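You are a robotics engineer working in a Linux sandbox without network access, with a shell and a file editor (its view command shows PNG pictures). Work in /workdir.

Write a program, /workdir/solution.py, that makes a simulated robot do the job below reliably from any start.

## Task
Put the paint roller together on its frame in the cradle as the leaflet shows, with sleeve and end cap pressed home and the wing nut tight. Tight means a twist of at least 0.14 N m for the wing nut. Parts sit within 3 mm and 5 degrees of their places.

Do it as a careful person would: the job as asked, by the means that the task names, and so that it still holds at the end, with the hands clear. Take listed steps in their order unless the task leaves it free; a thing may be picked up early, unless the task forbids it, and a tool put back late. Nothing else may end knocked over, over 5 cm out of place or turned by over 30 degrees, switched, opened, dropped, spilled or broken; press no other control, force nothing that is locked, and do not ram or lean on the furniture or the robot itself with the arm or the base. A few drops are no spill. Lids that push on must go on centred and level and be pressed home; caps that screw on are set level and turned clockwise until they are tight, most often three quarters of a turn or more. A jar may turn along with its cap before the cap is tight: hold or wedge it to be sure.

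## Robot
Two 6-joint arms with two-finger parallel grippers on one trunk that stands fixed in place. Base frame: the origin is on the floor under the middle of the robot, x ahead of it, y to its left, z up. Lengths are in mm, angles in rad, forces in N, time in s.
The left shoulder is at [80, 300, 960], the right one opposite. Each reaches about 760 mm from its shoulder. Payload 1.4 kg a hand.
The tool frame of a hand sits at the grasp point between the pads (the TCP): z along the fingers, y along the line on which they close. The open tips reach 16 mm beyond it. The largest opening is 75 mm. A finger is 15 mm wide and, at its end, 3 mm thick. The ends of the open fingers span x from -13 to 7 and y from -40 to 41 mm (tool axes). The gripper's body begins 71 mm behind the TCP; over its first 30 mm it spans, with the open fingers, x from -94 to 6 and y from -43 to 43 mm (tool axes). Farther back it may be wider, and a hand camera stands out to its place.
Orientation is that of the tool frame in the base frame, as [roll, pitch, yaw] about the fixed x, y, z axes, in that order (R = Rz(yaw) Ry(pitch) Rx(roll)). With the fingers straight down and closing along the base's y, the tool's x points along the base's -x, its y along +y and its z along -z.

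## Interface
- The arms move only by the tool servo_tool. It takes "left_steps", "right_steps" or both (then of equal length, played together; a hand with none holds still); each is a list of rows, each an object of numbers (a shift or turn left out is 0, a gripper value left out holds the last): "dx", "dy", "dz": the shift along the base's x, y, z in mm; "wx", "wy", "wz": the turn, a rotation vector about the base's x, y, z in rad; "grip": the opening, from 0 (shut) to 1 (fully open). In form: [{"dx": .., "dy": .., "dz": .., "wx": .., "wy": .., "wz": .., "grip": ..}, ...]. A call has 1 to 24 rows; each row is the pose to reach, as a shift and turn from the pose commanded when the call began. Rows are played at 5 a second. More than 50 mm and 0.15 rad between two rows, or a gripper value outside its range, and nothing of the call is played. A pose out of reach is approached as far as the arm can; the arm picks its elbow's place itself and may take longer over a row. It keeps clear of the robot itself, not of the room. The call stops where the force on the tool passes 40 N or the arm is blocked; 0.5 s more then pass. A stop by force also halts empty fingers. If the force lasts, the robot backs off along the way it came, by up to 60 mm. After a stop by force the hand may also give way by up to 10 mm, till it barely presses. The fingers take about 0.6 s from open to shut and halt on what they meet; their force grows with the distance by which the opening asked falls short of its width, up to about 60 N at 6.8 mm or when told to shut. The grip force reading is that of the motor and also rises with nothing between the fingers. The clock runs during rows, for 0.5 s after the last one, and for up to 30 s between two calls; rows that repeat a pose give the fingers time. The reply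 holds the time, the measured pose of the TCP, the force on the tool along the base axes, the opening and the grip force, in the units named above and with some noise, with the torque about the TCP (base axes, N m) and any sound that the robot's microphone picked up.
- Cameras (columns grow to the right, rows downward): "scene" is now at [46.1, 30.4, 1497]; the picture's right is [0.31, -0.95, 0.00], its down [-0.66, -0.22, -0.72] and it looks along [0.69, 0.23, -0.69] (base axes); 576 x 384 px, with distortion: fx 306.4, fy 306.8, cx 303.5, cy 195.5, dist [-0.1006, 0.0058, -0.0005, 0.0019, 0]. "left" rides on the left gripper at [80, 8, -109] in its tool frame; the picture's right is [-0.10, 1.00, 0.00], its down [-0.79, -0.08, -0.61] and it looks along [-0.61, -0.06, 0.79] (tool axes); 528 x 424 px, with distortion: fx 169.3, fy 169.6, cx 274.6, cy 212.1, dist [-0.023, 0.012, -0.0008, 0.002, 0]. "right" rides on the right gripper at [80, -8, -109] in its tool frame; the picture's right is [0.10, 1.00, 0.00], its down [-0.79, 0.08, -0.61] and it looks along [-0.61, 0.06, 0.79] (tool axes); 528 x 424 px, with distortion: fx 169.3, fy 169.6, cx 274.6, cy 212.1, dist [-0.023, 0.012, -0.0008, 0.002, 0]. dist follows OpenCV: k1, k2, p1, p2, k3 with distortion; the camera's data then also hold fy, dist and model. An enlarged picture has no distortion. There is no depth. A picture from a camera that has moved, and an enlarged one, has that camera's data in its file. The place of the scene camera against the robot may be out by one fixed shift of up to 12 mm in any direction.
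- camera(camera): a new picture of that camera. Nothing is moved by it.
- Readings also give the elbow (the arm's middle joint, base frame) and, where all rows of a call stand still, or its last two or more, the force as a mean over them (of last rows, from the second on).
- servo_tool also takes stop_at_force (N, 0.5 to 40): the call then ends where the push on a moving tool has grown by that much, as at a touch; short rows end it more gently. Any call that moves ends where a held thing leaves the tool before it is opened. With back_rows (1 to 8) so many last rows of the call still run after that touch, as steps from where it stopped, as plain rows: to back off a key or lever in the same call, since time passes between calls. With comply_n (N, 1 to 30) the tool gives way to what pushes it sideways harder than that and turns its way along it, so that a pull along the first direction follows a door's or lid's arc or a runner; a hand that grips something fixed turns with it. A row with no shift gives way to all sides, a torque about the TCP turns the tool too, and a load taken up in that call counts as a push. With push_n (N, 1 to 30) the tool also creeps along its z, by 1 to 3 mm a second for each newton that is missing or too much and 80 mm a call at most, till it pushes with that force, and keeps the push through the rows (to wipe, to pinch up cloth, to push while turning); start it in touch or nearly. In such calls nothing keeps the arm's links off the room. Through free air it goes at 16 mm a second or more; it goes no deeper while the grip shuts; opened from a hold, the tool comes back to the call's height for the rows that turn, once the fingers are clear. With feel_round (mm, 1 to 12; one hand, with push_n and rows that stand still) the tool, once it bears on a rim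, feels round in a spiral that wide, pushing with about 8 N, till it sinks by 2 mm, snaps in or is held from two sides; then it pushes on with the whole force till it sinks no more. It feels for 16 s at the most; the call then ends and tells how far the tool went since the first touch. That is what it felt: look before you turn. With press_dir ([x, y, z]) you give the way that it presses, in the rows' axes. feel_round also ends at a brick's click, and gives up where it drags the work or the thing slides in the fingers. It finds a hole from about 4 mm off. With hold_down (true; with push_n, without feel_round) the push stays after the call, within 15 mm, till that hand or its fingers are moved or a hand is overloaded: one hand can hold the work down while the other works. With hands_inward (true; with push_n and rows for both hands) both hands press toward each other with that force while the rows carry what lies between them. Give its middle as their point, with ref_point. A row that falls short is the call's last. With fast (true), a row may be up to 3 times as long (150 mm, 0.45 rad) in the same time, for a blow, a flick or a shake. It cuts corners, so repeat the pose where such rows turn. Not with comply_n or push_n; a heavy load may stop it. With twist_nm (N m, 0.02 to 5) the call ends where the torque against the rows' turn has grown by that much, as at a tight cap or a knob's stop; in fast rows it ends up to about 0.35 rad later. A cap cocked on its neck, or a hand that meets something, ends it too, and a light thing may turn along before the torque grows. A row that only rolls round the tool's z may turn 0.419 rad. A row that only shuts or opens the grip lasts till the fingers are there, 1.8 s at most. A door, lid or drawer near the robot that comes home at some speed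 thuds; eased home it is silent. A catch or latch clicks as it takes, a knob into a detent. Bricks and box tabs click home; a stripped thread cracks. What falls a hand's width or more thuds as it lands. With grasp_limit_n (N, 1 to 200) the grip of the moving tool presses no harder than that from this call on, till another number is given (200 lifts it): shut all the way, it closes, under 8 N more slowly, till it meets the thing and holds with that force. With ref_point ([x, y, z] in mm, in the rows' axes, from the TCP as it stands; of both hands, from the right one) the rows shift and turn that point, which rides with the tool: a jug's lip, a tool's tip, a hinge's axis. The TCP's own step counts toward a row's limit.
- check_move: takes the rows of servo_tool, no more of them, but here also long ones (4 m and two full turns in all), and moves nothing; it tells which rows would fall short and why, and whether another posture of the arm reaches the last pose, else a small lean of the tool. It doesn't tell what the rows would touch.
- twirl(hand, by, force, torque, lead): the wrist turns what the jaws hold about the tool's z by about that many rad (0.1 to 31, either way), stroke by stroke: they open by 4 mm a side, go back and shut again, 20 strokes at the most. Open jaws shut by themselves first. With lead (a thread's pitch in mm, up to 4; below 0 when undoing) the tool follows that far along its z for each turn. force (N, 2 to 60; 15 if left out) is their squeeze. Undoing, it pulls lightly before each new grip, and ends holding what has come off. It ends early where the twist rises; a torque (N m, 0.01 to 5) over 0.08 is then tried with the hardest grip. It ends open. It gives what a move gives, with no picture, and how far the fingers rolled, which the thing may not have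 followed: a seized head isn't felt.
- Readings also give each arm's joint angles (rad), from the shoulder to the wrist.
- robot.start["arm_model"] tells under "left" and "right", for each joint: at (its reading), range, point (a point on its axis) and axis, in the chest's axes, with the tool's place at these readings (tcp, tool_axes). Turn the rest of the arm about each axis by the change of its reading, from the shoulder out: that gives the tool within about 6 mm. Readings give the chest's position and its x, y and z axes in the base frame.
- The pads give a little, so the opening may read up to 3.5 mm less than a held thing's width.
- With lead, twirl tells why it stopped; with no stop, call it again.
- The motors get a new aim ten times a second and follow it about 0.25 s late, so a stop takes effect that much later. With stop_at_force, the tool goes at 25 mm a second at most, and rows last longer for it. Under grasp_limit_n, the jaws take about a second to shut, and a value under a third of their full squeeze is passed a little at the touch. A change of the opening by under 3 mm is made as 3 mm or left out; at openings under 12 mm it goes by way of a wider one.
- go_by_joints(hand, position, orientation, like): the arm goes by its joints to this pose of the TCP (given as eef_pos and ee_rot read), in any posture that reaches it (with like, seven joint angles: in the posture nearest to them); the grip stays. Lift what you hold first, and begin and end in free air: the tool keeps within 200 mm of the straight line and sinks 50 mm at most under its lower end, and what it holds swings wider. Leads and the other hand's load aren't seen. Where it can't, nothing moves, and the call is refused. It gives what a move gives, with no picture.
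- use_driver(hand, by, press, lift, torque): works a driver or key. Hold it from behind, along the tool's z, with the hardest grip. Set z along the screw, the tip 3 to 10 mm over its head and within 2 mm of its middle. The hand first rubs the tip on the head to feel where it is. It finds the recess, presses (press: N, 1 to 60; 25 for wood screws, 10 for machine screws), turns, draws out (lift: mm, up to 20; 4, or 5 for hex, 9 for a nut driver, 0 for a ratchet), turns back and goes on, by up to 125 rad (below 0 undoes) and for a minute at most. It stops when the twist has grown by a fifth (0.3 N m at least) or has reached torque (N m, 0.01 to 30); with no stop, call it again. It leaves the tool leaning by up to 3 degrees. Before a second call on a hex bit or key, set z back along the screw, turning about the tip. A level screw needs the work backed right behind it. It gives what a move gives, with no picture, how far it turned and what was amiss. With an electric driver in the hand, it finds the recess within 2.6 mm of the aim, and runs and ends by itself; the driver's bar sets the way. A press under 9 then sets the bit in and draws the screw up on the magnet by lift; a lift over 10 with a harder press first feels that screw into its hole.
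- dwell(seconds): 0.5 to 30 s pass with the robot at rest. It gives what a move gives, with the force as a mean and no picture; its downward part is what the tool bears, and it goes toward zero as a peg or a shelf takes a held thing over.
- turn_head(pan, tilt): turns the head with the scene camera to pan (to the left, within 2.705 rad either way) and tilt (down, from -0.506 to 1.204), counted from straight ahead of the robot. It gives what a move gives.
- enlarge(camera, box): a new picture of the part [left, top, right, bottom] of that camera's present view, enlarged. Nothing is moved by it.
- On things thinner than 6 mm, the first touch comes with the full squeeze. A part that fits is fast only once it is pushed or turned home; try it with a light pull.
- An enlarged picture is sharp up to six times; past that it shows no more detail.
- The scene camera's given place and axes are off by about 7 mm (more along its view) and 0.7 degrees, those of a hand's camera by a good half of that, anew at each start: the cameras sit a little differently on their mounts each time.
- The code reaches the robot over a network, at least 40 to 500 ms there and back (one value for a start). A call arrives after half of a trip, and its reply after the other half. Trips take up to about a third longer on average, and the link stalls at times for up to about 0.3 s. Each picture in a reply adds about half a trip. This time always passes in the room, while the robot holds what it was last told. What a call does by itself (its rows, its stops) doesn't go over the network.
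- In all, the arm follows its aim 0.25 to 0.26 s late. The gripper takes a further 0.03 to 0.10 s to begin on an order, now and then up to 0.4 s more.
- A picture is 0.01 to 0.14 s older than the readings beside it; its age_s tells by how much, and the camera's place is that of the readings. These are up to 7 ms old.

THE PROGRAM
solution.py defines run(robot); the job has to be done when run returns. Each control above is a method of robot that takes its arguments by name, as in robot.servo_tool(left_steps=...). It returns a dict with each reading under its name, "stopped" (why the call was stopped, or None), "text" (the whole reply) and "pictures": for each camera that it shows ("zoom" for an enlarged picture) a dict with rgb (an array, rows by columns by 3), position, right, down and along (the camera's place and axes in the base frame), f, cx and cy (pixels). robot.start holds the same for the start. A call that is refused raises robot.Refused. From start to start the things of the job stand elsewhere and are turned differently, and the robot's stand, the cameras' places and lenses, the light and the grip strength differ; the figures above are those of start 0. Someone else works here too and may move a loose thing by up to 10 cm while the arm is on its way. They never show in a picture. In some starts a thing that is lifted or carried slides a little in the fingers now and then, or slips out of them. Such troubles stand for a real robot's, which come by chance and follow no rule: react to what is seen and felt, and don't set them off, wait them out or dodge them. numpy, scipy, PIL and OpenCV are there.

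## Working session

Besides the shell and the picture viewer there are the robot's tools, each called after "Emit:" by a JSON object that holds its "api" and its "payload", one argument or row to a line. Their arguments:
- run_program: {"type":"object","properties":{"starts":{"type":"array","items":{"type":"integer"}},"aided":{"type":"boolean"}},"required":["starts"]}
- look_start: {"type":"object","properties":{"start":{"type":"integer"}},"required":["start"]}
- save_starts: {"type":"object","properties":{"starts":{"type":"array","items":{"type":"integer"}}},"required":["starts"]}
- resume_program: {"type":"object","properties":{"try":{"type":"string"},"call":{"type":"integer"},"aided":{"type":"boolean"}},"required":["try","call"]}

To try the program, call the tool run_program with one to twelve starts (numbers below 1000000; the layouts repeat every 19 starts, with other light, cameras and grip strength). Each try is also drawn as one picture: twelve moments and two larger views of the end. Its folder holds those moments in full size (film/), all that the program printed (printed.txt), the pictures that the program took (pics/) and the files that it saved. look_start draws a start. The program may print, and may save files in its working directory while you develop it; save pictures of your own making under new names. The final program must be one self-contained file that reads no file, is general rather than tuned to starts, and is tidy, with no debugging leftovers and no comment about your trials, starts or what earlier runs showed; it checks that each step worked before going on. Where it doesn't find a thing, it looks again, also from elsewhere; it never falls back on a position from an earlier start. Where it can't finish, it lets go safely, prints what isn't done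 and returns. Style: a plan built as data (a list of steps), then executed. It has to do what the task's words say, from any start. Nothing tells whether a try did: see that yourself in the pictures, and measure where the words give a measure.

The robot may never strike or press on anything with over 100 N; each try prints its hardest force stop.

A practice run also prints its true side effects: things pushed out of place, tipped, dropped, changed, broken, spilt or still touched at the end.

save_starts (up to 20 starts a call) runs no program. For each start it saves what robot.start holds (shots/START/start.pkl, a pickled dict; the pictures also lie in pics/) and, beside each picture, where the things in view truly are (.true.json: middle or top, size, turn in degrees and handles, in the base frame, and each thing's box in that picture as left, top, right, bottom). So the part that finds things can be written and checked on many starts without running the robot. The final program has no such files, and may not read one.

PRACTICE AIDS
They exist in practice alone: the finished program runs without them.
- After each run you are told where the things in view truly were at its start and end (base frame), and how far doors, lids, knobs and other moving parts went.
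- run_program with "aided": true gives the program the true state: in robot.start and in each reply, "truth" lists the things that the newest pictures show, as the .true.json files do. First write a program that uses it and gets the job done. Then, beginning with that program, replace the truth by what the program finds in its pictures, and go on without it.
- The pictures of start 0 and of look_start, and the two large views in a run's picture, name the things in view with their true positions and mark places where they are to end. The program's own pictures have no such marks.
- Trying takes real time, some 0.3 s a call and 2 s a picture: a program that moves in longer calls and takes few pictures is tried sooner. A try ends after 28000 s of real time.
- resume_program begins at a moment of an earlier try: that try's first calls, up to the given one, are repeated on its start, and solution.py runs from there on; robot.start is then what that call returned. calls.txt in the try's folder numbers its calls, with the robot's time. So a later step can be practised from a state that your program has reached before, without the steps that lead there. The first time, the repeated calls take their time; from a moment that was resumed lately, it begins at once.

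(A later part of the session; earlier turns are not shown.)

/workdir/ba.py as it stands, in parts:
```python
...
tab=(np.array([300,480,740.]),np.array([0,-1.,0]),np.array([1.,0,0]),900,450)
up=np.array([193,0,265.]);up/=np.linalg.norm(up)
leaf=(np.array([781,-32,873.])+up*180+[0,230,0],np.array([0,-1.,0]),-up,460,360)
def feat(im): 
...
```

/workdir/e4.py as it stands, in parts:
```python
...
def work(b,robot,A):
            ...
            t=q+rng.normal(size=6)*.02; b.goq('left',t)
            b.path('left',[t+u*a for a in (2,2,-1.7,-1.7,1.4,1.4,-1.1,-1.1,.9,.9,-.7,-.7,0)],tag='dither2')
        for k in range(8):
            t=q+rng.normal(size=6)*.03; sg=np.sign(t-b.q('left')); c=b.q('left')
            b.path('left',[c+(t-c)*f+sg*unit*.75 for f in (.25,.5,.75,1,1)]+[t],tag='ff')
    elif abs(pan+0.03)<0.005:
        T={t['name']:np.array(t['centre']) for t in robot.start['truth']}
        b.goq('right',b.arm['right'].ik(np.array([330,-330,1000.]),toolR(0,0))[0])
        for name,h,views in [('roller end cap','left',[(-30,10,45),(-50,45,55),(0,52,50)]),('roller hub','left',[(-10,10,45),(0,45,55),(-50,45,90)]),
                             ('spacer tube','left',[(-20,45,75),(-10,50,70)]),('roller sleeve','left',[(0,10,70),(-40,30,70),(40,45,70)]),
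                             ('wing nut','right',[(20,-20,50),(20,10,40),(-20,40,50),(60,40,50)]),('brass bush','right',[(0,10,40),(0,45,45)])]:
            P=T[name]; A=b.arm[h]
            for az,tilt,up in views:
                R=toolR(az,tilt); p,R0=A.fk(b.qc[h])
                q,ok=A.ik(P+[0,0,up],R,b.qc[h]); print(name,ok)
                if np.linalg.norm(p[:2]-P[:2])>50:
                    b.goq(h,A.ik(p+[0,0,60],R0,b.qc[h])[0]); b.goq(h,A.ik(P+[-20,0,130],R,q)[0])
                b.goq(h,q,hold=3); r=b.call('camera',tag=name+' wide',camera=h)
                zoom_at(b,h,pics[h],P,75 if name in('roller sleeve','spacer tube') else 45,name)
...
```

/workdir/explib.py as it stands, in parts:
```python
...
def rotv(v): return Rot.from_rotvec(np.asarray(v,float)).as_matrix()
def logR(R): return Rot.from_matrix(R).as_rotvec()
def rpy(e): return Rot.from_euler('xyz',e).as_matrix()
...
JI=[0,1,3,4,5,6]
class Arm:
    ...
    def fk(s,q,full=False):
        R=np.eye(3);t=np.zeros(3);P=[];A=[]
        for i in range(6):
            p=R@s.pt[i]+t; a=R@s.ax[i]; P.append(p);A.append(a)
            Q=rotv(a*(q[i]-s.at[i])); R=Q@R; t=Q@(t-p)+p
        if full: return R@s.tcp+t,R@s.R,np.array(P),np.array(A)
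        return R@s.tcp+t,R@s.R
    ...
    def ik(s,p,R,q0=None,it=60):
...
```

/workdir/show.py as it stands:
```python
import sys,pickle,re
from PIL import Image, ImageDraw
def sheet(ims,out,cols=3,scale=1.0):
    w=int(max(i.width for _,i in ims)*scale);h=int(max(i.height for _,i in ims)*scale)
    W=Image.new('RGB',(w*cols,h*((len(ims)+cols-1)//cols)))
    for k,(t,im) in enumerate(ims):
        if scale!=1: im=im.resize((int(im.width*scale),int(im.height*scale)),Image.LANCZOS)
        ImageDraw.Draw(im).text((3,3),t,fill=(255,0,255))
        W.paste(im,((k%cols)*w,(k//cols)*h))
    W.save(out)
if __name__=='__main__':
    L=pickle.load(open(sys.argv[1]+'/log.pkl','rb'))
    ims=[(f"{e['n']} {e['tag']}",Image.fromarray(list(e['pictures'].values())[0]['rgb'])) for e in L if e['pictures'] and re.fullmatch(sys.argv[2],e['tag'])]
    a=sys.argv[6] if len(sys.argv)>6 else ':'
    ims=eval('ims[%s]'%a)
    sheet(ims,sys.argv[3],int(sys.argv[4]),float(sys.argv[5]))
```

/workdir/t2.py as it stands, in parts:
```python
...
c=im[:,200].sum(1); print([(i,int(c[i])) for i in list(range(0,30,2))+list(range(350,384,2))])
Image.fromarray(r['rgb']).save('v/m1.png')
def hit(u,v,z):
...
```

```bash
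cd /workdir; sed -i 's/up=np.array(\[193,0,265.\])/up=np.array([148,0,263.])/; s/np.array(\[781,-32,873.\])+up\*180/np.array([789,-32,873.])+up*175/' ba.py; python3 ba.py 2>/dev/null | awk 'NR%4==0'; cat > fit_err.py <<'EOF'
from explib import *
from scipy.optimize import least_squares
D=[d for d in pickle.load(open('ba_out.pkl','rb')) if d[5]>=5]
A=Arm(pickle.load(open('shots/2/start.pkl','rb')),'left')
def cam(p): return p['position'],Rot.from_matrix(np.c_[p['right'],p['down'],p['along']]).as_matrix()
Q=[];
for st,tag,t,n,_,_ in D:
    Q.append(A.ik(np.array(st['left_eef_pos']),rpy(st['left_ee_rot']),np.array(st['left_joint angles'])[JI])[0])
p,R=A.fk(Q[0]); cp,cR=cam(D[0][3]); Xp=R.T@(cp-p); XR=R.T@cR; print(Xp,len(D))
def grav(q):
    p,R,P,ax=A.fk(q,True)
    coms=[(P[1]+P[2])/2,(P[2]+P[3])/2,(P[3]+P[4])/2,P[4],p+R@[-40,0,-100]]; ms=[1.47,.98,.47,.4,.6]
    tau=np.zeros(6)
    for k,(c,m) in enumerate(zip(coms,ms)):
        for j in range(k+2): tau[j]+=ax[j]@np.cross((c-P[j])/1000,[0,0,-9.81*m])
    return tau
G=[grav(q) for q in Q]
def res(z,mode,show=False):
    o=[]
    for (st,tag,t,n,_,_),q,g in zip(D,Q,G):
        dq=z[:6].copy()
        if 'g' in mode: dq+=z[19:25]*g
        if 's' in mode: dq+=z[25:31]*(q-np.mean(Q,0))
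        if 'b' in mode: dq+=z[31:37]*np.tanh(g/.05)
        p,R=A.fk(q+dq); c=p+R@(Xp+z[6:9]); C=R@XR@rotv(z[9:12])
        W=rotv(z[15:18]); c=W@(c-[600,0,800])*(1+z[18])+[600,0,800]+z[12:15]; C=W@C
        tp,tR=cam(t); o.append(np.r_[tp-c,logR(tR@C.T)*300])
        if show: print(tag,np.round(q,2),np.round(g,1),np.round(o[-1][:3],1),np.round(np.degrees(o[-1][3:]/300),2))
    return np.r_[np.concatenate(o),z[:6]/.05,z[6:9]/4,z[9:12]/.007,z[12:15]/10,z[15:18]/.012,z[18]/.02,z[19:25]/.02,z[25:]/.03]
for mode in('','g','s','gs','gsb'):
    o=least_squares(res,np.zeros(37),args=(mode,),x_scale='jac',loss='soft_l1',f_scale=2); z=o.x; r=o.fun[:6*len(D)].reshape(-1,6)
    print(mode,'rms',r[:,:3].std(0),np.degrees(r[:,3:].std(0)/300)); print('  dq',np.degrees(z[:6]),'X',z[6:9],np.degrees(z[9:12]),'W',z[12:15],np.degrees(z[15:18]),z[18],'\n  g',np.degrees(z[19:25]),'s',z[25:31]*100,'b',np.degrees(z[31:]))
    if mode=='g': res(z,mode,True)
EOF
python3 fit_err.py
```

```text
1 pose 57 5 0.56 [26.94 16.4   7.44] [ 1.72  0.68 -0.72]
5 pose 44 13 0.43 [16.31  8.98  4.93] [ 2.    0.01 -0.2 ]
9 pose 65 11 0.41 [17.94 10.89  4.73] [2.22 0.22 0.15]
13 pose 52 17 0.29 [17.89 10.05  2.99] [ 2.38  0.42 -0.8 ]
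17 pose 41 8 0.6 [19.71  9.21  8.22] [ 2.18  0.56 -0.87]
21 pose 33 1 0.13 [ 23.03  20.01 -11.83] [ 2.02 -0.49 -1.22]
25 pose 46 0 0.11 [ 25.98  17.6  -12.48] [ 1.16 -1.17 -0.64]
29 pose 59 11 0.59 [21.11  9.25  8.68] [ 2.22  0.4  -0.65]
33 pose 56 0 0.12 [24.05 14.81 -9.32] [ 1.19 -1.43 -0.21]
37 pose 57 12 0.42 [22.34 16.75 11.85] [ 2.33  1.15 -0.11]
41 pose 61 13 0.5 [20.43 13.4   9.73] [ 1.96  0.73 -0.47]
45 pose 54 10 0.34 [20.25  3.8   8.59] [ 2.31  0.36 -0.9 ]
[  80.28    7.56 -109.23] 30
 rms [0.65 0.85 0.63] [0.09 0.11 0.21]
  dq [-0.24  0.58  0.43 -0.05  0.83 -1.03] X [-3.82 -1.1   6.71] [0.07 0.14 0.16] W [19.91  5.56  3.35] [ 0.13  0.21 -0.66] 0.02989553297870772 
  g [0. 0. 0. 0. 0. 0.] s [0. 0. 0. 0. 0. 0.] b [0. 0. 0. 0. 0. 0.]
g rms [0.63 0.87 0.67] [0.09 0.1  0.19]
  dq [-0.24  0.51  0.47 -0.04  0.83 -1.04] X [-3.9  -1.13  6.81] [0.07 0.13 0.15] W [20.88  5.15  5.09] [ 0.04  0.04 -0.65] 0.030138655196235854 
  g [-0.    0.02  0.01  0.04  0.93  0.22] s [0. 0. 0. 0. 0. 0.] b [0. 0. 0. 0. 0. 0.]
pose [-0.11 -0.3   2.44  0.1   1.01  0.07] [ 0.   3.3  5.7  1.1  0.1 -0. ] [0.2 1.3 1.3] [-0.07  0.06  0.18]
pose [ 0.11  0.82  0.5   1.32  1.05 -0.64] [ 0.  11.1  5.1  0.8  0.2 -0. ] [-0.   1.6  0.4] [-0.09  0.14  0.17]
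pose [0.54 0.01 2.16 0.17 1.31 0.03] [ 0.   5.7  5.6  1.1  0.1 -0. ] [-0.  -1.5 -0.3] [ 0.11 -0.19  0.04]
back1 [0.54 0.04 2.16 0.19 1.32 0.05] [ 0.   5.9  5.5  1.   0.1 -0. ] [-0.2 -1.9 -0.8] [ 0.12 -0.11  0.14]
back-1 [0.53 0.02 2.13 0.16 1.29 0.03] [ 0.   5.8  5.7  1.1  0.1 -0. ] [ 0.8 -0.1 -0.2] [ 0.01 -0.1   0.28]
pose [ 0.67  0.42  1.58  0.72  1.59 -0.12] [ 0.   8.9  5.5  0.7 -0.   0. ] [ 0.6  0.4 -0.6] [-0.1  -0.04  0.24]
pose [ 0.71  0.02  2.18 -0.07  1.74 -0.13] [ 0.   5.9  5.7  1.2 -0.   0. ] [-0.3 -0.8 -0.7] [0.02 0.04 0.33]
pose [ 0.78  0.58  1.03  1.34  1.69 -0.57] [ 0.   9.7  5.2  0.5 -0.1  0. ] [ 0.7  0.9 -0.6] [-0.03 -0.16  0.26]
pose [0.34 0.27 1.93 0.62 1.68 1.16] [ 0.   7.3  5.1  0.6 -0.  -0. ] [-0.3 -0.  -0.5] [ 0.04 -0.05 -0.26]
pose [ 0.86  0.33  1.87  0.43  1.86 -0.61] [ 0.   8.   5.3  0.8 -0.1  0. ] [1.8 1.9 0.6] [-0.16  0.16 -0.  ]
pose [0.66 0.31 1.7  0.56 1.77 0.16] [ 0.   8.1  5.6  0.9 -0.1  0. ] [-0.8 -0.7 -0.4] [ 0.02  0.09 -0.27]
back1 [0.66 0.3  1.7  0.59 1.78 0.19] [ 0.   8.1  5.6  0.9 -0.1  0. ] [-0.4  0.  -1. ] [ 0.    0.03 -0.12]
back-1 [0.65 0.28 1.67 0.56 1.75 0.16] [ 0.   8.   5.7  0.9 -0.1  0. ] [0.8 1.  0.2] [-0.09  0.01  0.02]
pose [0.36 0.03 2.15 0.35 1.69 1.27] [ 0.   5.7  5.5  0.9 -0.  -0. ] [-0.4  0.5 -0.3] [ 0.06  0.02 -0.27]
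pose [ 0.61  0.53  1.21  1.23  1.6  -0.97] [ 0.   9.4  5.3  0.5 -0.   0. ] [-0.2 -0.2  1. ] [ 0.07 -0.1   0.33]
pose [0.35 0.3  1.7  0.84 1.61 1.11] [ 0.   7.8  5.4  0.6  0.  -0. ] [-0.3 -0.5  0.1] [-0.05  0.08 -0.27]
pose [-0.11  0.62  1.36  0.85  1.15 -0.07] [ 0.  10.2  5.4  0.6  0.1 -0. ] [ 0.4 -0.1  1.1] [ 0.01  0.12 -0.2 ]
pose [ 0.43  0.3   1.43  0.69  1.34 -0.94] [0.  8.3 5.9 1.  0.1 0. ] [-0.7 -0.4  0.1] [-0.05  0.05 -0.13]
pose [ 0.32  0.46  1.1   1.07  1.31 -0.57] [0.  9.2 5.5 0.8 0.1 0. ] [-0.4 -0.7  0.6] [ 0.08 -0.06 -0.04]
back1 [ 0.32  0.5   1.11  1.1   1.3  -0.54] [0.  9.4 5.5 0.7 0.1 0. ] [ 0.  -0.5  0.1] [0.12 0.23 0.1 ]
back-1 [ 0.31  0.46  1.08  1.07  1.28 -0.57] [0.  9.2 5.5 0.8 0.1 0. ] [0.5 1.1 0.7] [-0.01  0.01  0.06]
pose [-0.36 -0.08  2.11  0.49  0.64 -0.36] [ 0.   4.9  5.6  0.8  0.3 -0. ] [ 0.1 -0.1  0.8] [-0.09 -0.02  0.02]
pose [ 0.62  0.04  2.12 -0.07  2.27 -0.71] [ 0.   6.   5.7  1.1 -0.1  0. ] [-0.3  0.7 -0.7] [ 0.01 -0.02  0.13]
back1 [ 0.63  0.03  2.12 -0.05  2.3  -0.71] [ 0.   6.   5.7  1.1 -0.1  0. ] [-0.3 -0.3 -0.6] [-0.03 -0.01 -0.26]
back-1 [ 0.61  0.    2.1  -0.07  2.27 -0.74] [ 0.   5.8  5.8  1.2 -0.1  0. ] [-1.3  0.   0.9] [ 0.07 -0.08  0.21]
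pose [ 0.18  0.04  1.8   0.61  1.19 -0.5 ] [0.  6.1 5.8 1.  0.1 0. ] [-0.1 -0.8  0.5] [ 0.03  0.07 -0.07]
pose [ 0.12  0.57  0.78  1.39  1.46 -0.43] [0.  9.5 5.1 0.7 0.  0. ] [ 1.4 -0.2  0.5] [-0.24  0.13 -0.19]
pose [ 0.61  0.5   0.94  1.3   1.58 -0.49] [ 0.   9.2  5.2  0.7 -0.   0. ] [-0.8 -0.8 -0.1] [-0.08 -0.03 -0.21]
back1 [ 0.6   0.56  0.9   1.34  1.6  -0.47] [ 0.   9.6  5.2  0.6 -0.   0. ] [ 0.1 -0.2 -0.9] [-0.05  0.08 -0.19]
back-1 [ 0.6   0.53  0.88  1.31  1.58 -0.49] [ 0.   9.4  5.2  0.7 -0.   0. ] [-0.  1. -1.] [-0.18 -0.08 -0.04]
s rms [0.63 0.85 0.67] [0.09 0.09 0.17]
  dq [-0.26  0.69  0.54 -0.05  0.82 -1.07] X [-3.97 -1.28  6.65] [0.07 0.14 0.16] W [21.6   4.66  4.88] [ 0.03  0.02 -0.63] 0.032840740645637696 
  g [ 0. -0. -0.  0. -0.  0.] s [-0.29 -0.03 -0.25 -0.18 -0.51 -0.27] b [0. 0. 0. 0. 0. 0.]
gs rms [0.62 0.86 0.68] [0.08 0.09 0.17]
  dq [-0.26  0.79  0.36 -0.04  0.8  -1.06] X [-3.96 -1.26  6.65] [0.06 0.14 0.16] W [21.69  4.66  5.48] [ 0.01 -0.03 -0.63] 0.03276527675217047 
  g [-0.   -0.    0.03  0.    1.05 -0.22] s [-0.34  0.06 -0.23 -0.15 -0.13 -0.27] b [0. 0. 0. 0. 0. 0.]
gsb rms [0.61 0.88 0.66] [0.08 0.09 0.16]
  dq [-0.24  0.53  0.2  -0.05  0.81 -1.03] X [-3.99 -1.27  6.32] [0.09 0.14 0.16] W [21.36  4.85  4.42] [ 0.03  0.04 -0.64] 0.03290595653977213 
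  g [ 0.    0.    0.03 -0.01  0.62 -0.01] s [-0.43 -0.03 -0.18 -0.06 -0.04 -0.43] b [-0.    0.19  0.07 -0.02  0.07 -0.57]
```

```bash
cd /workdir; mkdir -p src; cat > src/p1_geometry.py <<'EOF'
"""Assembles the paint roller on its frame: hub, spacer tube, sleeve, end cap, bush and wing nut.

The arms are soft and their readings are off, so all work goes by sight.  The outlines of known
shapes are fitted in the pictures, and one Kalman filter keeps the poses of the things together
with the errors of the arms and cameras.  Lengths are in mm, angles in rad, poses 4 x 4 matrices.
"""
import itertools

import cv2
import numpy as np
from scipy.spatial import ConvexHull
from scipy.spatial.transform import Rotation

X, Y, Z = np.eye(3)
DEG = np.pi / 180
HANDS = ("left", "right")


# ------------------------------------------------------------------------------------- geometry

def norm(v):
    return float(np.sqrt(np.sum(np.square(v))))


def unit(v):
    return v / np.maximum(np.linalg.norm(v, axis=-1, keepdims=True), 1e-12)


def rot(v):
    return cv2.Rodrigues(np.asarray(v, float))[0]


def rotvec(R):
    return Rotation.from_matrix(R).as_rotvec()


def angle(a, b):
    return float(np.arctan2(norm(np.cross(a, b)), np.dot(a, b)))


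def wrap(a, period=2 * np.pi):
    return (a + period / 2) % period - period / 2


def swing(a, b):
    """The smallest rotation that takes direction a to direction b."""
    return rot(unit(np.cross(a, b)) * angle(a, b))


def pose(p=(0, 0, 0), R=np.eye(3)):
    T = np.eye(4)
    T[:3, :3], T[:3, 3] = R, p
    return T


def turn(v):
    return pose(R=rot(v))


def nudge(d):
    """The pose of a shift d[:3] and a rotation vector d[3:]."""
    return pose(d[:3], rot(d[3:]))


def offset(A, B):
    """The nudge that takes pose A to pose B, in the axes of A."""
    D = inv(A) @ B
    return np.r_[D[:3, 3], rotvec(D[:3, :3])]


def inv(T):
    return pose(-T[:3, :3].T @ T[:3, 3], T[:3, :3].T)


def apply(T, points):
    return np.asarray(points, float) @ T[:3, :3].T + T[:3, 3]


def lean(heading, tilt, roll=0.0):
    """The tool's axes with the fingers tilted from straight down toward a heading."""
    return rot(Z * heading) @ rot(Y * (np.pi - tilt)) @ rot(Z * roll)


def lathe(*profile, sides=48):
    """The corners of a body of revolution about z with a profile of (radius, height)."""
    a = np.arange(sides) * 2 * np.pi / sides
    return np.array([(r * np.cos(t), r * np.sin(t), z) for r, z in profile for t in a])


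def box(xs, ys, zs):
    return np.array(list(itertools.product(xs, ys, zs)), float)


class Solid:
    """A union of convex pieces, each given by its corners, with points along their edges."""

    def __init__(self, *pieces, spacing=1.0):
        self.corners = np.vstack(pieces)
        self.centre = (self.corners.min(0) + self.corners.max(0)) / 2
        self.radius = np.linalg.norm(self.corners - self.centre, axis=1).max()
        self.planes, rows = [], []
        for corners in pieces:
            hull = ConvexHull(corners)
            self.planes.append(np.unique(hull.equations.round(5), axis=0))
            for i, j in itertools.product(range(len(hull.simplices)), range(3)):
                k = hull.neighbors[i, j]
                n1, n2 = hull.equations[i, :3], hull.equations[k, :3]
                if k > i and n1 @ n2 < 0.9999:
                    a, b = corners[np.delete(hull.simplices[i], j)]
                    count = max(1, round(norm(b - a) / spacing))
                    points = a + np.outer((np.arange(count) + 0.5) / count, b - a)
                    rows.append(np.c_[points, np.tile(np.r_[unit(b - a), n1, n2], (count, 1))])
        self.points, self.along, self.side1, self.side2 = np.split(np.vstack(rows), 4, axis=1)

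    def outline(self, eye):
        """Points of the outline as seen from eye, with their directions and outward normals."""
        view = eye - self.points
        keep = (view * self.side1).sum(1) * (view * self.side2).sum(1) < 0
        points, along, out = self.points[keep], self.along[keep], unit((self.side1 + self.side2)[keep])
        keep = ~self.hides(eye, points + 0.1 * out)
        return points[keep], along[keep], out[keep]

    def hides(self, eye, points, margin=0.0):
        """Whether the solid, grown by margin, lies between the eye and each point."""
        hidden = np.zeros(len(points), bool)
        for planes in self.planes:
            start = planes[:, :3] @ eye + planes[:, 3] - margin
            slope = (points - eye) @ planes[:, :3].T
            t = -start / np.where(np.abs(slope) < 1e-9, 1e-9, slope)
            enter = np.where(slope < 0, t, 0).max(1, initial=0)
            hidden |= enter < np.where(slope < 0, 1, t).min(1, initial=1)
        return hidden
EOF
cat > src/p3_vision.py <<'EOF'


# --------------------------------------------------------------------------------------- vision

class Picture:
    """A picture with its lens.  Camera axes: x to the right, y down, z along the view."""

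    def __init__(self, camera, data):
        self.camera, self.rgb = camera, data["rgb"]
        self.size = np.array(self.rgb.shape[1::-1])
        axes = np.c_[data["right"], data["down"], data["along"]]
        self.reported = pose(data["position"], Rotation.from_matrix(axes).as_matrix())
        self.f = np.array([data["f"], data.get("fy", data["f"])])
        self.c = np.array([data["cx"], data["cy"]])
        self.dist = np.array(data.get("dist", np.zeros(5)), float)
        self.smooth = cv2.GaussianBlur(self.rgb.astype(np.float32), (0, 0), 0.8)

    def project(self, points):
        depth = np.maximum(points[..., 2], 0.3 * np.linalg.norm(points, axis=-1))
        x, y = points[..., 0] / depth, points[..., 1] / depth
        k1, k2, p1, p2, _ = self.dist
        r2 = np.minimum(x * x + y * y, 4.5)
        gain = 1 + k1 * r2 + k2 * r2 * r2
        u = x * gain + 2 * p1 * x * y + p2 * (r2 + 2 * x * x)
        v = y * gain + 2 * p2 * x * y + p1 * (r2 + 2 * y * y)
        return np.stack([u, v], -1) * self.f + self.c

    def rays(self, pixels):
        seen = (np.reshape(pixels, (-1, 1, 2)) - self.c) / self.f
        flat = cv2.undistortPoints(seen, np.eye(3), self.dist).reshape(-1, 2)
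        return unit(np.c_[flat, np.ones(len(flat))])

    def contains(self, pixels, margin=0):
        return np.all((pixels >= margin) & (pixels <= self.size - 1 - margin), axis=-1)

    def colours(self, pixels):
        pixels = pixels.astype(np.float32)
        return cv2.remap(self.smooth, pixels[..., 0], pixels[..., 1], cv2.INTER_LINEAR,
                         borderMode=cv2.BORDER_REPLICATE)


class Outline:
    """The outline that a solid at pose T (camera axes) shows in a picture, past other solids."""

    def __init__(self, picture, solid, T, others, most=300):
        self.picture, self.T = picture, T
        points, along, out = solid.outline(inv(T)[:3, 3])
        pixels = picture.project(apply(T, points))
        keep = np.flatnonzero(picture.contains(pixels, 4) & (apply(T, points)[:, 2] > 20))
        keep = keep[np.unique((pixels[keep] // 4) @ [1, 4096], return_index=True)[1]]
        keep = keep[::max(1, int(np.ceil(len(keep) / most)))]
        for other, place, margin in others:
            back = inv(place)
            keep = keep[~other.hides(back[:3, 3], apply(back @ T, points[keep]), margin)]
        self.points, self.pixels = points[keep], pixels[keep]
        tangent = unit(self.shifted(0.1 * along[keep]))
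        normal = tangent[:, ::-1] * [1, -1]
        self.normals = normal * np.where((normal * self.shifted(0.1 * out[keep])).sum(1) < 0, -1, 1)[:, None]

    def __len__(self):
        return len(self.points)

    def shifted(self, shift):
        return self.picture.project(apply(self.T, self.points + shift)) - self.pixels

    def slopes(self):
        """How far each point moves along its normal for each of the six nudges of the solid."""
        shifts = [np.tile(a, (len(self), 1)) for a in np.eye(3)] + [np.cross(a, self.points) for a in np.eye(3)]
        return np.stack([(self.shifted(1e-3 * s) * self.normals).sum(1) * 1e3 for s in shifts], 1)

    def profiles(self, steps):
        """The colours across the outline, at these steps along the normals."""
        lines = self.pixels[:, None] + steps[:, None] * self.normals[:, None]
        tangent = (self.normals[:, ::-1] * [1, -1])[:, None]
        return sum(self.picture.colours(lines + k * tangent) for k in (-1.2, 0, 1.2)) / 3

    def edges(self, reach):
        """For each point, the distance to the likeliest edge within reach and its contrast."""
        steps = np.arange(-np.ceil(reach) - 2, np.ceil(reach) + 2.1, 0.5)
        colours = self.profiles(steps)
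        contrast = np.linalg.norm(colours[:, 2:] - colours[:, :-2], axis=2)
        a, b, c = contrast[:, :-2], contrast[:, 1:-1], contrast[:, 2:]
        steps = steps[2:-2]
        merit = np.where((b >= a) & (b > c), b / (b + 15), 0) * np.exp(-(steps / reach) ** 2)
        best = (np.arange(len(self)), merit.argmax(1))
        a, b, c = a[best], b[best], c[best]
        fine = np.clip(0.5 * (a - c) / np.minimum(a - 2 * b + c, -1e-6), -0.5, 0.5)
        return steps[best[1]] + 0.5 * fine, np.where(merit[best] > 0, b, 0)
EOF
cat > dimfit.py <<'EOF'
exec(open('src/p1_geometry.py').read()); exec(open('src/p3_vision.py').read())
import pickle,sys
from PIL import Image, ImageDraw
from show import sheet
np.set_printoptions(precision=2,suppress=True,linewidth=160)
def draw(pic,solid,T,others=(),im=None,col=(255,0,0)):
    im=im or Image.fromarray(pic.rgb); d=ImageDraw.Draw(im)
    o=Outline(pic,solid,T,others,most=2000)
    for u,v in o.pixels: d.rectangle([u-.3,v-.3,u+.3,v+.3],fill=col)
    return im
def coarse(pic,solid,T,R=70):
    best=None
    gx=cv2.Sobel(pic.smooth,cv2.CV_32F,1,0)/8; gy=cv2.Sobel(pic.smooth,cv2.CV_32F,0,1)/8
    for s in (.92,.96,1,1.04,1.08):
        T2=T.copy(); T2[:3,3]+=apply(T,solid.centre)*(s-1); o=Outline(pic,solid,T2,(),most=120)
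        sh=np.stack(np.meshgrid(*[np.arange(-R,R+1,2)]*2),-1).reshape(-1,2)
        P=np.round(o.pixels[:,None]+sh).astype(int); P=np.clip(P,0,pic.size-1)
        g=np.linalg.norm(gx[P[...,1],P[...,0]]*o.normals[:,None,:1]+gy[P[...,1],P[...,0]]*o.normals[:,None,1:],axis=-1)
        sc=(g/(g+8)).mean(0); k=sc.argmax()
        if best is None or sc[k]>best[0]:
            c=apply(T2,solid.centre); n=pic.rays(pic.project(c)+sh[k])[0]; best=(sc[k],turn(rotvec(swing(c,n)))@T2)
    return best[1]
def joint_fit(make,p0,sig,pics,Ts,its=(10,8,6,5,4,3,3,2,2,2,2),others=None):
    p=np.array(p0,float); Ts=list(Ts); n=len(p); T0=list(Ts)
    for reach in its:
        S=make(p); free=[i for i in range(n) if sig[i]>0]
        Ss=[make(p+np.eye(n)[i]*.05) for i in free]; m=len(free)
        H=np.zeros((m+6*len(pics),)*2); g=np.zeros(len(H)); rms=[]
        for k,(pic,T) in enumerate(zip(pics,Ts)):
            o=Outline(pic,S,T,others[k] if others else (),most=600); d,c=o.edges(reach); w=c**2/(c**2+25)/(1+(d/(reach/4))**2)
            J=np.zeros((len(o),len(H))); J[:,m+6*k:m+6*k+6]=o.slopes()
            for j,S2 in enumerate(Ss):
                P=S2.outline(inv(T)[:3,3])[0]; from scipy.spatial import cKDTree
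                dd,ii=cKDTree(P).query(o.points); v=(o.shifted(P[ii]-o.points)*o.normals).sum(1)/.05; J[:,j]=np.where(dd<.15,v,0)
            H+=J.T@(J*w[:,None]); g+=J.T@(w*d); rms.append(np.median(np.abs(d)))
            W=np.diag(1/np.array([20,20,20,.04,.04,.04])**2); H[m+6*k:m+6*k+6,m+6*k:m+6*k+6]+=W; g[m+6*k:m+6*k+6]+=W@offset(T,T0[k])
        for j,i in enumerate(free): H[j,j]+=1/sig[i]**2; g[j]+=(p0[i]-p[i])/sig[i]**2
        x=np.linalg.solve(H,g)
        if reach<9: p[free]+=x[:m]
        Ts=[T@nudge(x[m+6*k:m+6*k+6]) for k,T in enumerate(Ts)]
    print('params',p,'sd',np.sqrt(np.diag(np.linalg.inv(H)))[:m],'med',np.array(rms))
    return p,Ts
def wing(pts,t,s): return np.array([(s*r,y,z) for r,z in pts for y in(-t,t)])
MODELS={
 'roller hub':(lambda p:Solid(lathe((p[0]-p[5],0),(p[0],p[5]),(p[0],p[1]-p[5]),(p[0]-p[5],p[1])),lathe((p[2],p[1]-1),(p[2],p[3]-p[6]),(p[2]-p[4],p[3])),spacing=.7),[25,11,18,24,1.2,.5,2.5],[0,2,2,1,1,.5,1],(500,86),0),
 'roller end cap':(lambda p:Solid(lathe((p[0]-.3,p[1]),(p[0],p[1]+.3),(p[0],p[3]-p[5]),(p[0]-p[5],p[3])),lathe((p[2]-p[4],0),(p[2],p[6]),(p[2],p[1]+1)),spacing=.7),[23,14,18,26,1.2,1.5,2.5],[0,2,2,1,1,.5,1],(407,116),0),
 'spacer tube':(lambda p:Solid(lathe((p[0]-.3,0),(p[0],.3),(p[0],p[1]-.3),(p[0]-.3,p[1])),spacing=.7),[11,71.5],[0,2],(629,37),0),
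 'brass bush':(lambda p:Solid(lathe((p[0]-p[2],0),(p[0],p[2]),(p[0],p[1]-p[2]),(p[0]-p[2],p[1])),spacing=.7),[11,9,.5],[0,2,.5],(440,-352),0),
 'roller sleeve':(lambda p:Solid(lathe((p[2],-p[1]),(p[3],-p[1]+p[4]),(p[0],-p[1]+p[5]),(p[0],p[1]-p[5]),(p[3],p[1]-p[4]),(p[2],p[1])),spacing=.7),[28,50,21,26,2,7],[2,0,2,2,1,2],None,pose((526,299,768),rot(Z*(-39+90)*DEG)@rot(Y*np.pi/2))),
 'wing nut':(lambda p:Solid(lathe((p[0]-.5,0),(p[0],.5),(p[0],p[1]-.5),(p[0]-.5,p[1])),*[wing(p[3:].reshape(-1,2),p[2],s) for s in(1,-1)],spacing=.5),[8.5,10,1.7,7,1,13,3,20,13,19.5,19,15,21,11.5,18,7,9],[0,1,.5,0,1,2,2,2,2,2,2,2,2,2,2,0,2],None,pose((406,-122,748.5),rot(Z*159*DEG)@rot(X*np.pi/2))@pose((0,0,-10.5))),
}
if __name__=='__main__':
    L=pickle.load(open('runs/007_start2/log.pkl','rb')); ims=[]
    for name in sys.argv[1:]:
        make,p0,sig,xy,W=MODELS[name]
        if xy: W=pose((*xy,740))
        pics=[Picture('h',e['pictures']['zoom']) for e in L if e['tag']==name]
        Ts=[coarse(pic,make(np.array(p0,float)),inv(pic.reported)@W) for pic in pics]
        print(name); p,Ts=joint_fit(make,p0,sig,pics,Ts)
        for pic,T in zip(pics,Ts): print('   ',(pic.reported@T)[:3,3],(pic.reported@T)[:3,2]/DEG); ims.append((name,draw(pic,make(p),T)))
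    sheet(ims,'v/m1.png',4,.9)
EOF
time python3 dimfit.py 'roller hub' 'roller end cap' 'spacer tube' 'brass bush' 'roller sleeve' 'wing nut'
```

```text
roller hub
params [25.   10.16 18.85 24.09  1.53  0.39  3.3 ] sd [0.52 0.03 0.33 0.09 0.24 0.17] med [0.15 0.19 0.23]
    [495.57  86.8  746.36] [ 0.89  1.46 57.27]
    [493.57  83.04 743.96] [-0.42  2.   57.26]
    [496.36  89.69 744.72] [ 0.68  2.01 57.26]
roller end cap
params [23.   14.26 18.72 26.26  1.55  1.35  3.05] sd [0.07 0.03 0.18 0.08 0.14 0.11] med [0.26 0.13 0.11]
    [403.14 117.38 746.39] [ 0.58  1.51 57.27]
    [402.93 120.48 744.46] [ 1.18  1.48 57.26]
    [397.9  112.08 741.65] [ 0.94  2.05 57.25]
spacer tube
params [11.  71.8] sd [0.38] med [0.21 0.25]
    [625.68  33.71 744.85] [-2.06  3.58 57.15]
    [621.38  35.48 745.32] [ 1.65  1.69 57.25]
brass bush
params [11.    9.47  0.32] sd [0.63 0.31] med [0.22 0.14]
    [ 446.58 -354.09  741.93] [-3.19  1.01 57.2 ]
    [ 443.27 -355.81  752.89] [-3.74  4.5  57.  ]
roller sleeve
params [28.9  50.   25.87 27.12  1.21  5.  ] sd [0.09 0.4  0.33 0.47 0.3 ] med [0.29 0.44 0.32]
    [524.33 299.68 770.36] [35.79 44.74 -0.66]
    [525.56 303.96 770.51] [35.6  44.88 -0.76]
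    [524.51 296.59 768.83] [36.3  44.33 -0.63]
wing nut
params [ 8.5  10.83  0.49  7.    0.73 13.62  2.64 20.76 12.58 19.98 19.36 14.92 21.8  11.27 19.5   7.    9.3 ] sd [0.14 0.05 0.22 0.2  0.17 0.16 0.2  0.17 0.23 0.27 0.22 0.21 0.36 0.38] med [0.23 0.61 0.31 1.1 ]
    [ 406.29 -119.45  736.49] [15.21 55.11  3.72]
    [ 408.94 -117.03  748.19] [17.4  54.58  1.02]
    [ 409.17 -122.15  755.05] [16.69 54.81 -0.63]
    [ 414.04 -113.95  749.62] [21.89 52.42  7.48]
real	0m17.685s
user	0m16.622s
sys	0m0.475s
```

View /workdir/v/m1.png

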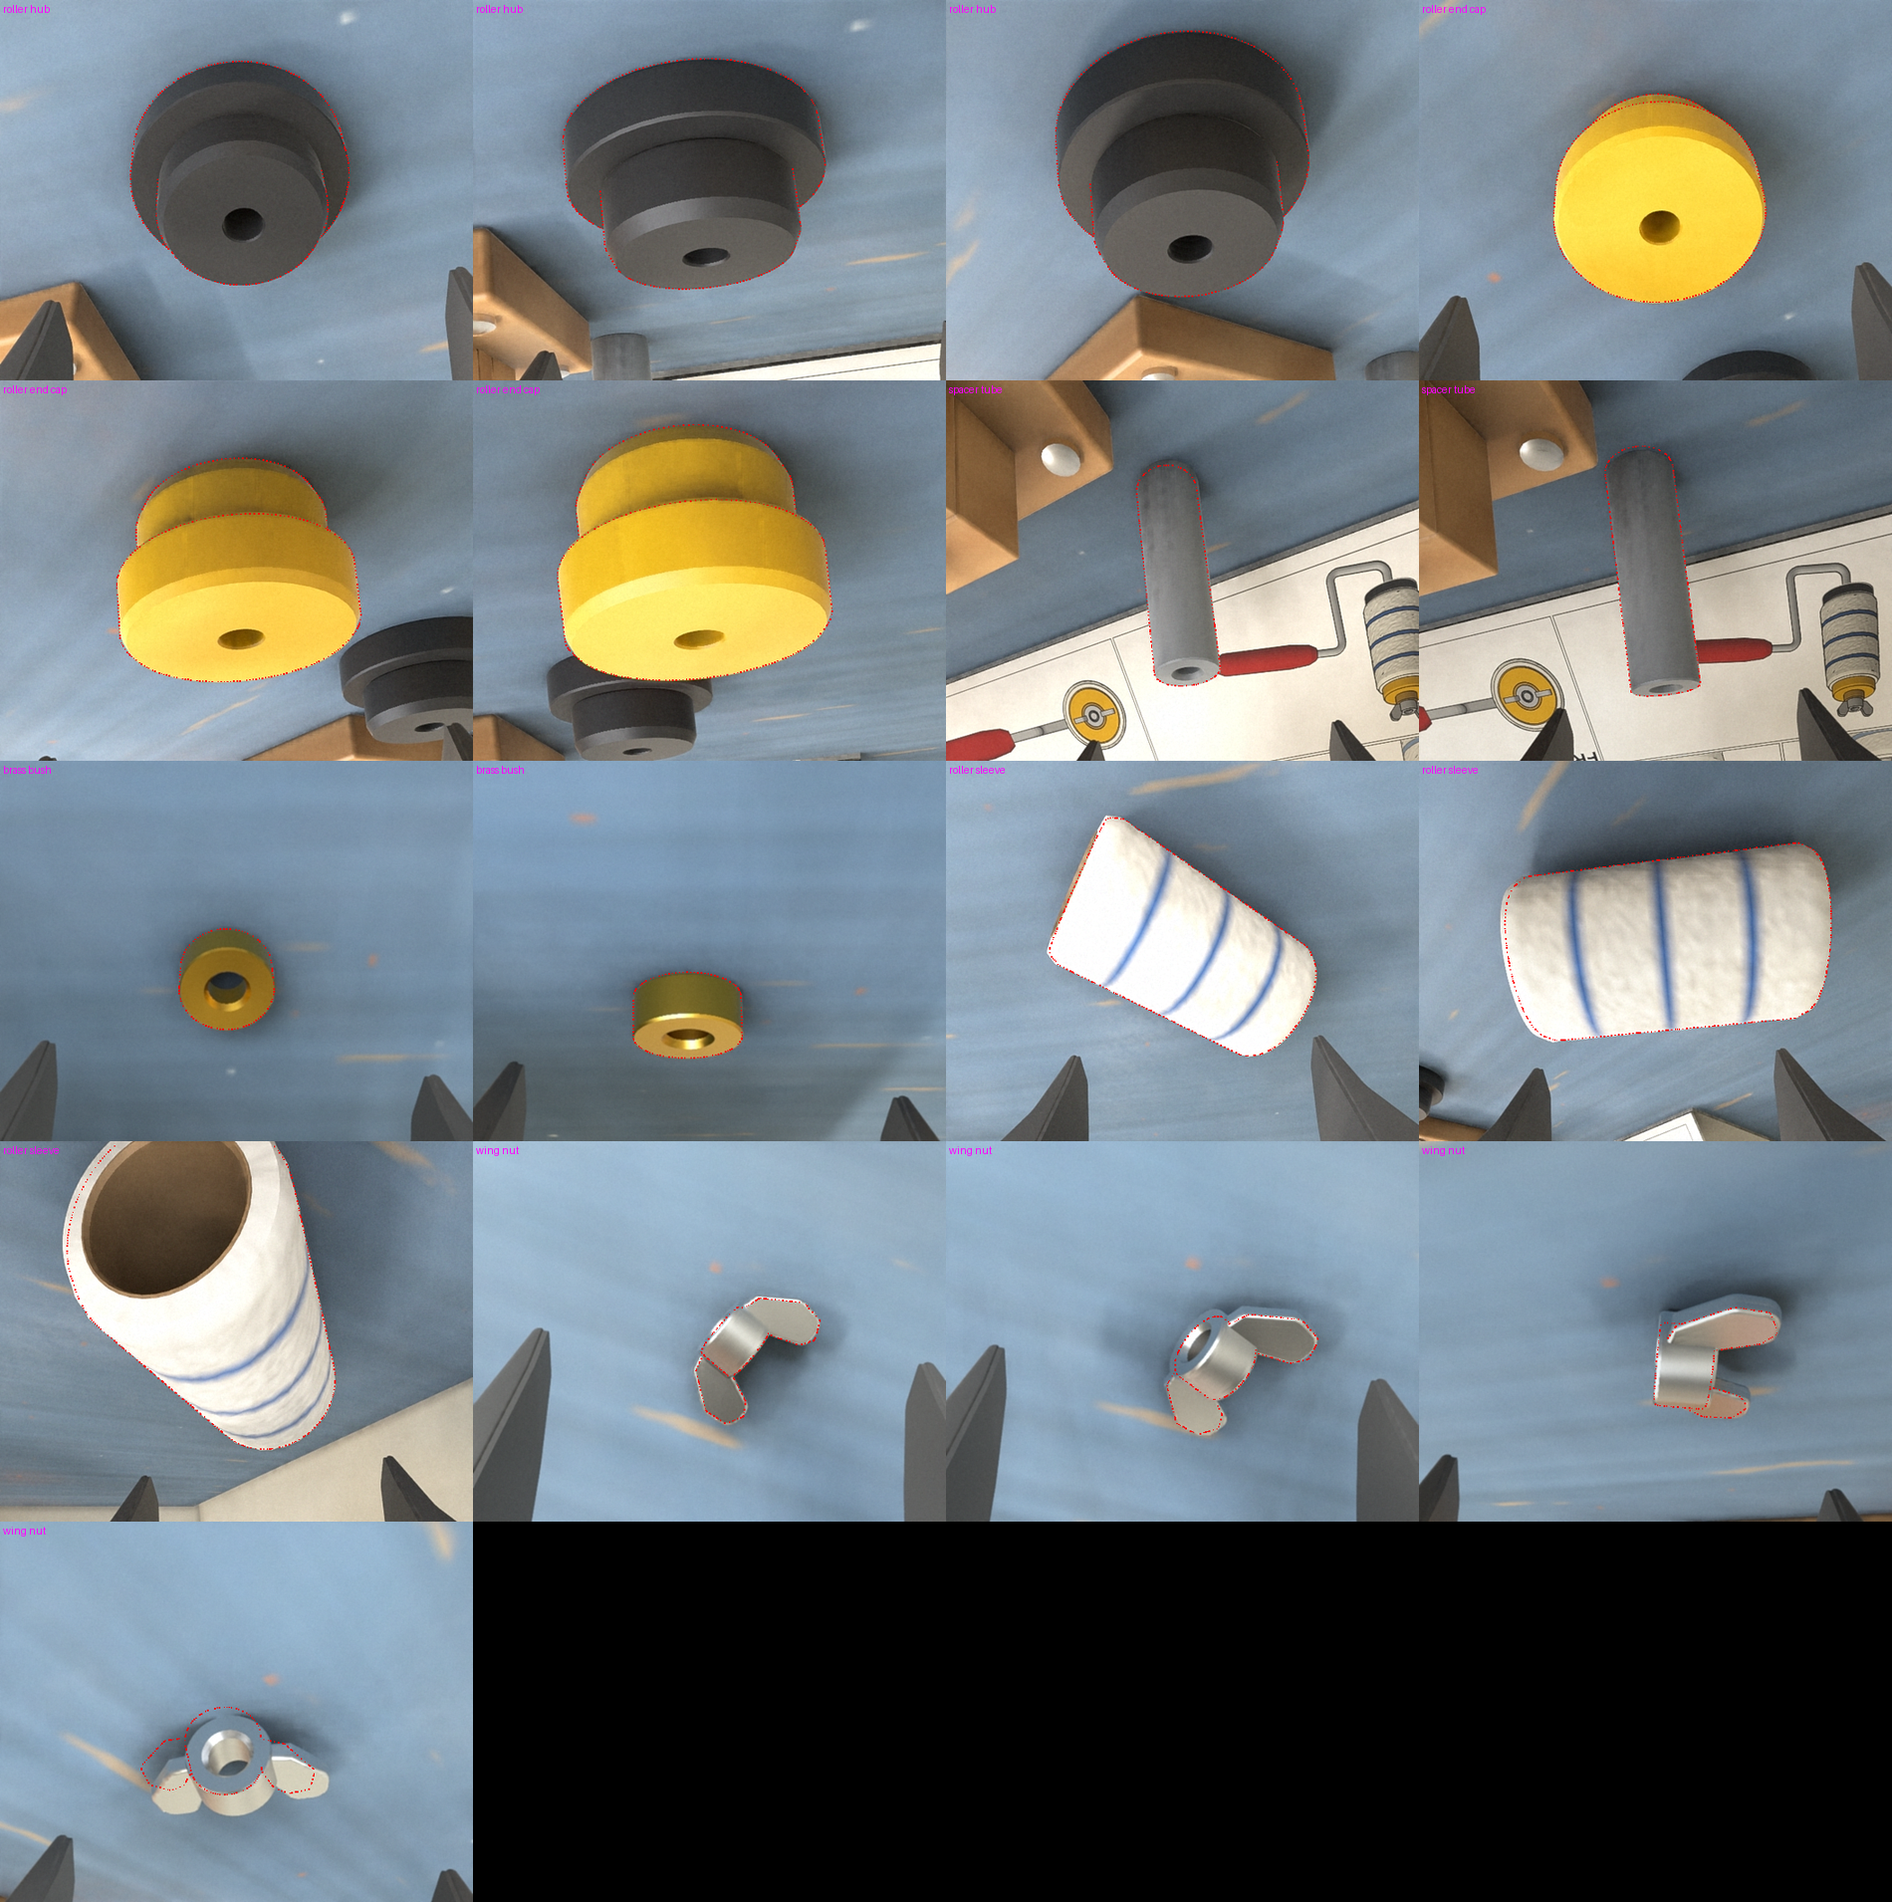

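```bash
cd /workdir; python3 - <<'EOF'
import re
s=open('src/p1_geometry.py').read()
old=s[s.index('class Solid:'):s.index('    def hides(')]
new='''class Solid:
    """A union of convex pieces, each given by its corners, with points along their edges.

    Bores are (radius, height, facing) of a round mouth in a face that looks up (1) or down (-1).
    With creases, sharp edges count as outline even where both their faces are in view.
    """

    def __init__(self, *pieces, bores=(), creases=False, spacing=0.8):
        self.corners = np.vstack(pieces)
        self.centre = (self.corners.min(0) + self.corners.max(0)) / 2
        self.radius = np.linalg.norm(self.corners - self.centre, axis=1).max()
        self.planes, rows = [], []
        for corners in pieces:
            hull = ConvexHull(corners)
            self.planes.append(np.unique(hull.equations.round(5), axis=0))
            for i, j in itertools.product(range(len(hull.simplices)), range(3)):
                k = hull.neighbors[i, j]
                n1, n2 = hull.equations[i, :3], hull.equations[k, :3]
                if k > i and n1 @ n2 < 0.9999:
                    a, b = corners[np.delete(hull.simplices[i], j)]
                    count = max(1, round(norm(b - a) / spacing))
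                    points = a + np.outer((np.arange(count) + 0.5) / count, b - a)
                    rows.append(np.c_[points, np.tile(np.r_[unit(b - a), n1, n2], (count, 1))])
        for radius, height, facing in bores:
            points = lathe((radius, height), sides=40)
            rows.append(np.c_[points, unit(np.cross(Z, points)), np.tile(np.r_[Z, Z] * facing, (40, 1))])
        self.points, self.along, self.side1, self.side2 = np.split(np.vstack(rows), 4, axis=1)
        bend = (self.side1 * self.side2).sum(1)
        self.marked = (bend > 0.99999) | (creases & (bend < 0.3))

    def outline(self, eye):
        """Points of the outline as seen from eye, with their directions and outward normals."""
        view = unit(eye - self.points)
        a, b = (view * self.side1).sum(1), (view * self.side2).sum(1)
        keep = (a * b < 0) | (self.marked & (np.minimum(a, b) > 0.2))
        points, along, out = self.points[keep], self.along[keep], unit((self.side1 + self.side2)[keep])
        keep = ~self.hides(eye, points + 0.1 * out)
        return points[keep], along[keep], out[keep]

'''
open('src/p1_geometry.py','w').write(s.replace(old,new))
EOF
python3 - <<'EOF'
import pickle
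from PIL import Image
from show import sheet
L=pickle.load(open('/workdir/runs/007_start2/log.pkl','rb'))
P=[Image.fromarray(e['pictures']['zoom']['rgb']) for e in L if e['tag']=='wing nut']
A=[Image.fromarray(e['pictures']['zoom']['rgb']) for e in L if e['tag']=='axle tip']
ims=[('',p.crop((x-110,y-100,x+110,y+100))) for p,(x,y) in zip(P+A[1:],[(320,240),(320,255),(330,240),(260,270),(275,240),(285,240)])]
sheet(ims,'/workdir/v/m1.png',3,2.5)
EOF
```

```text
(no output)
```

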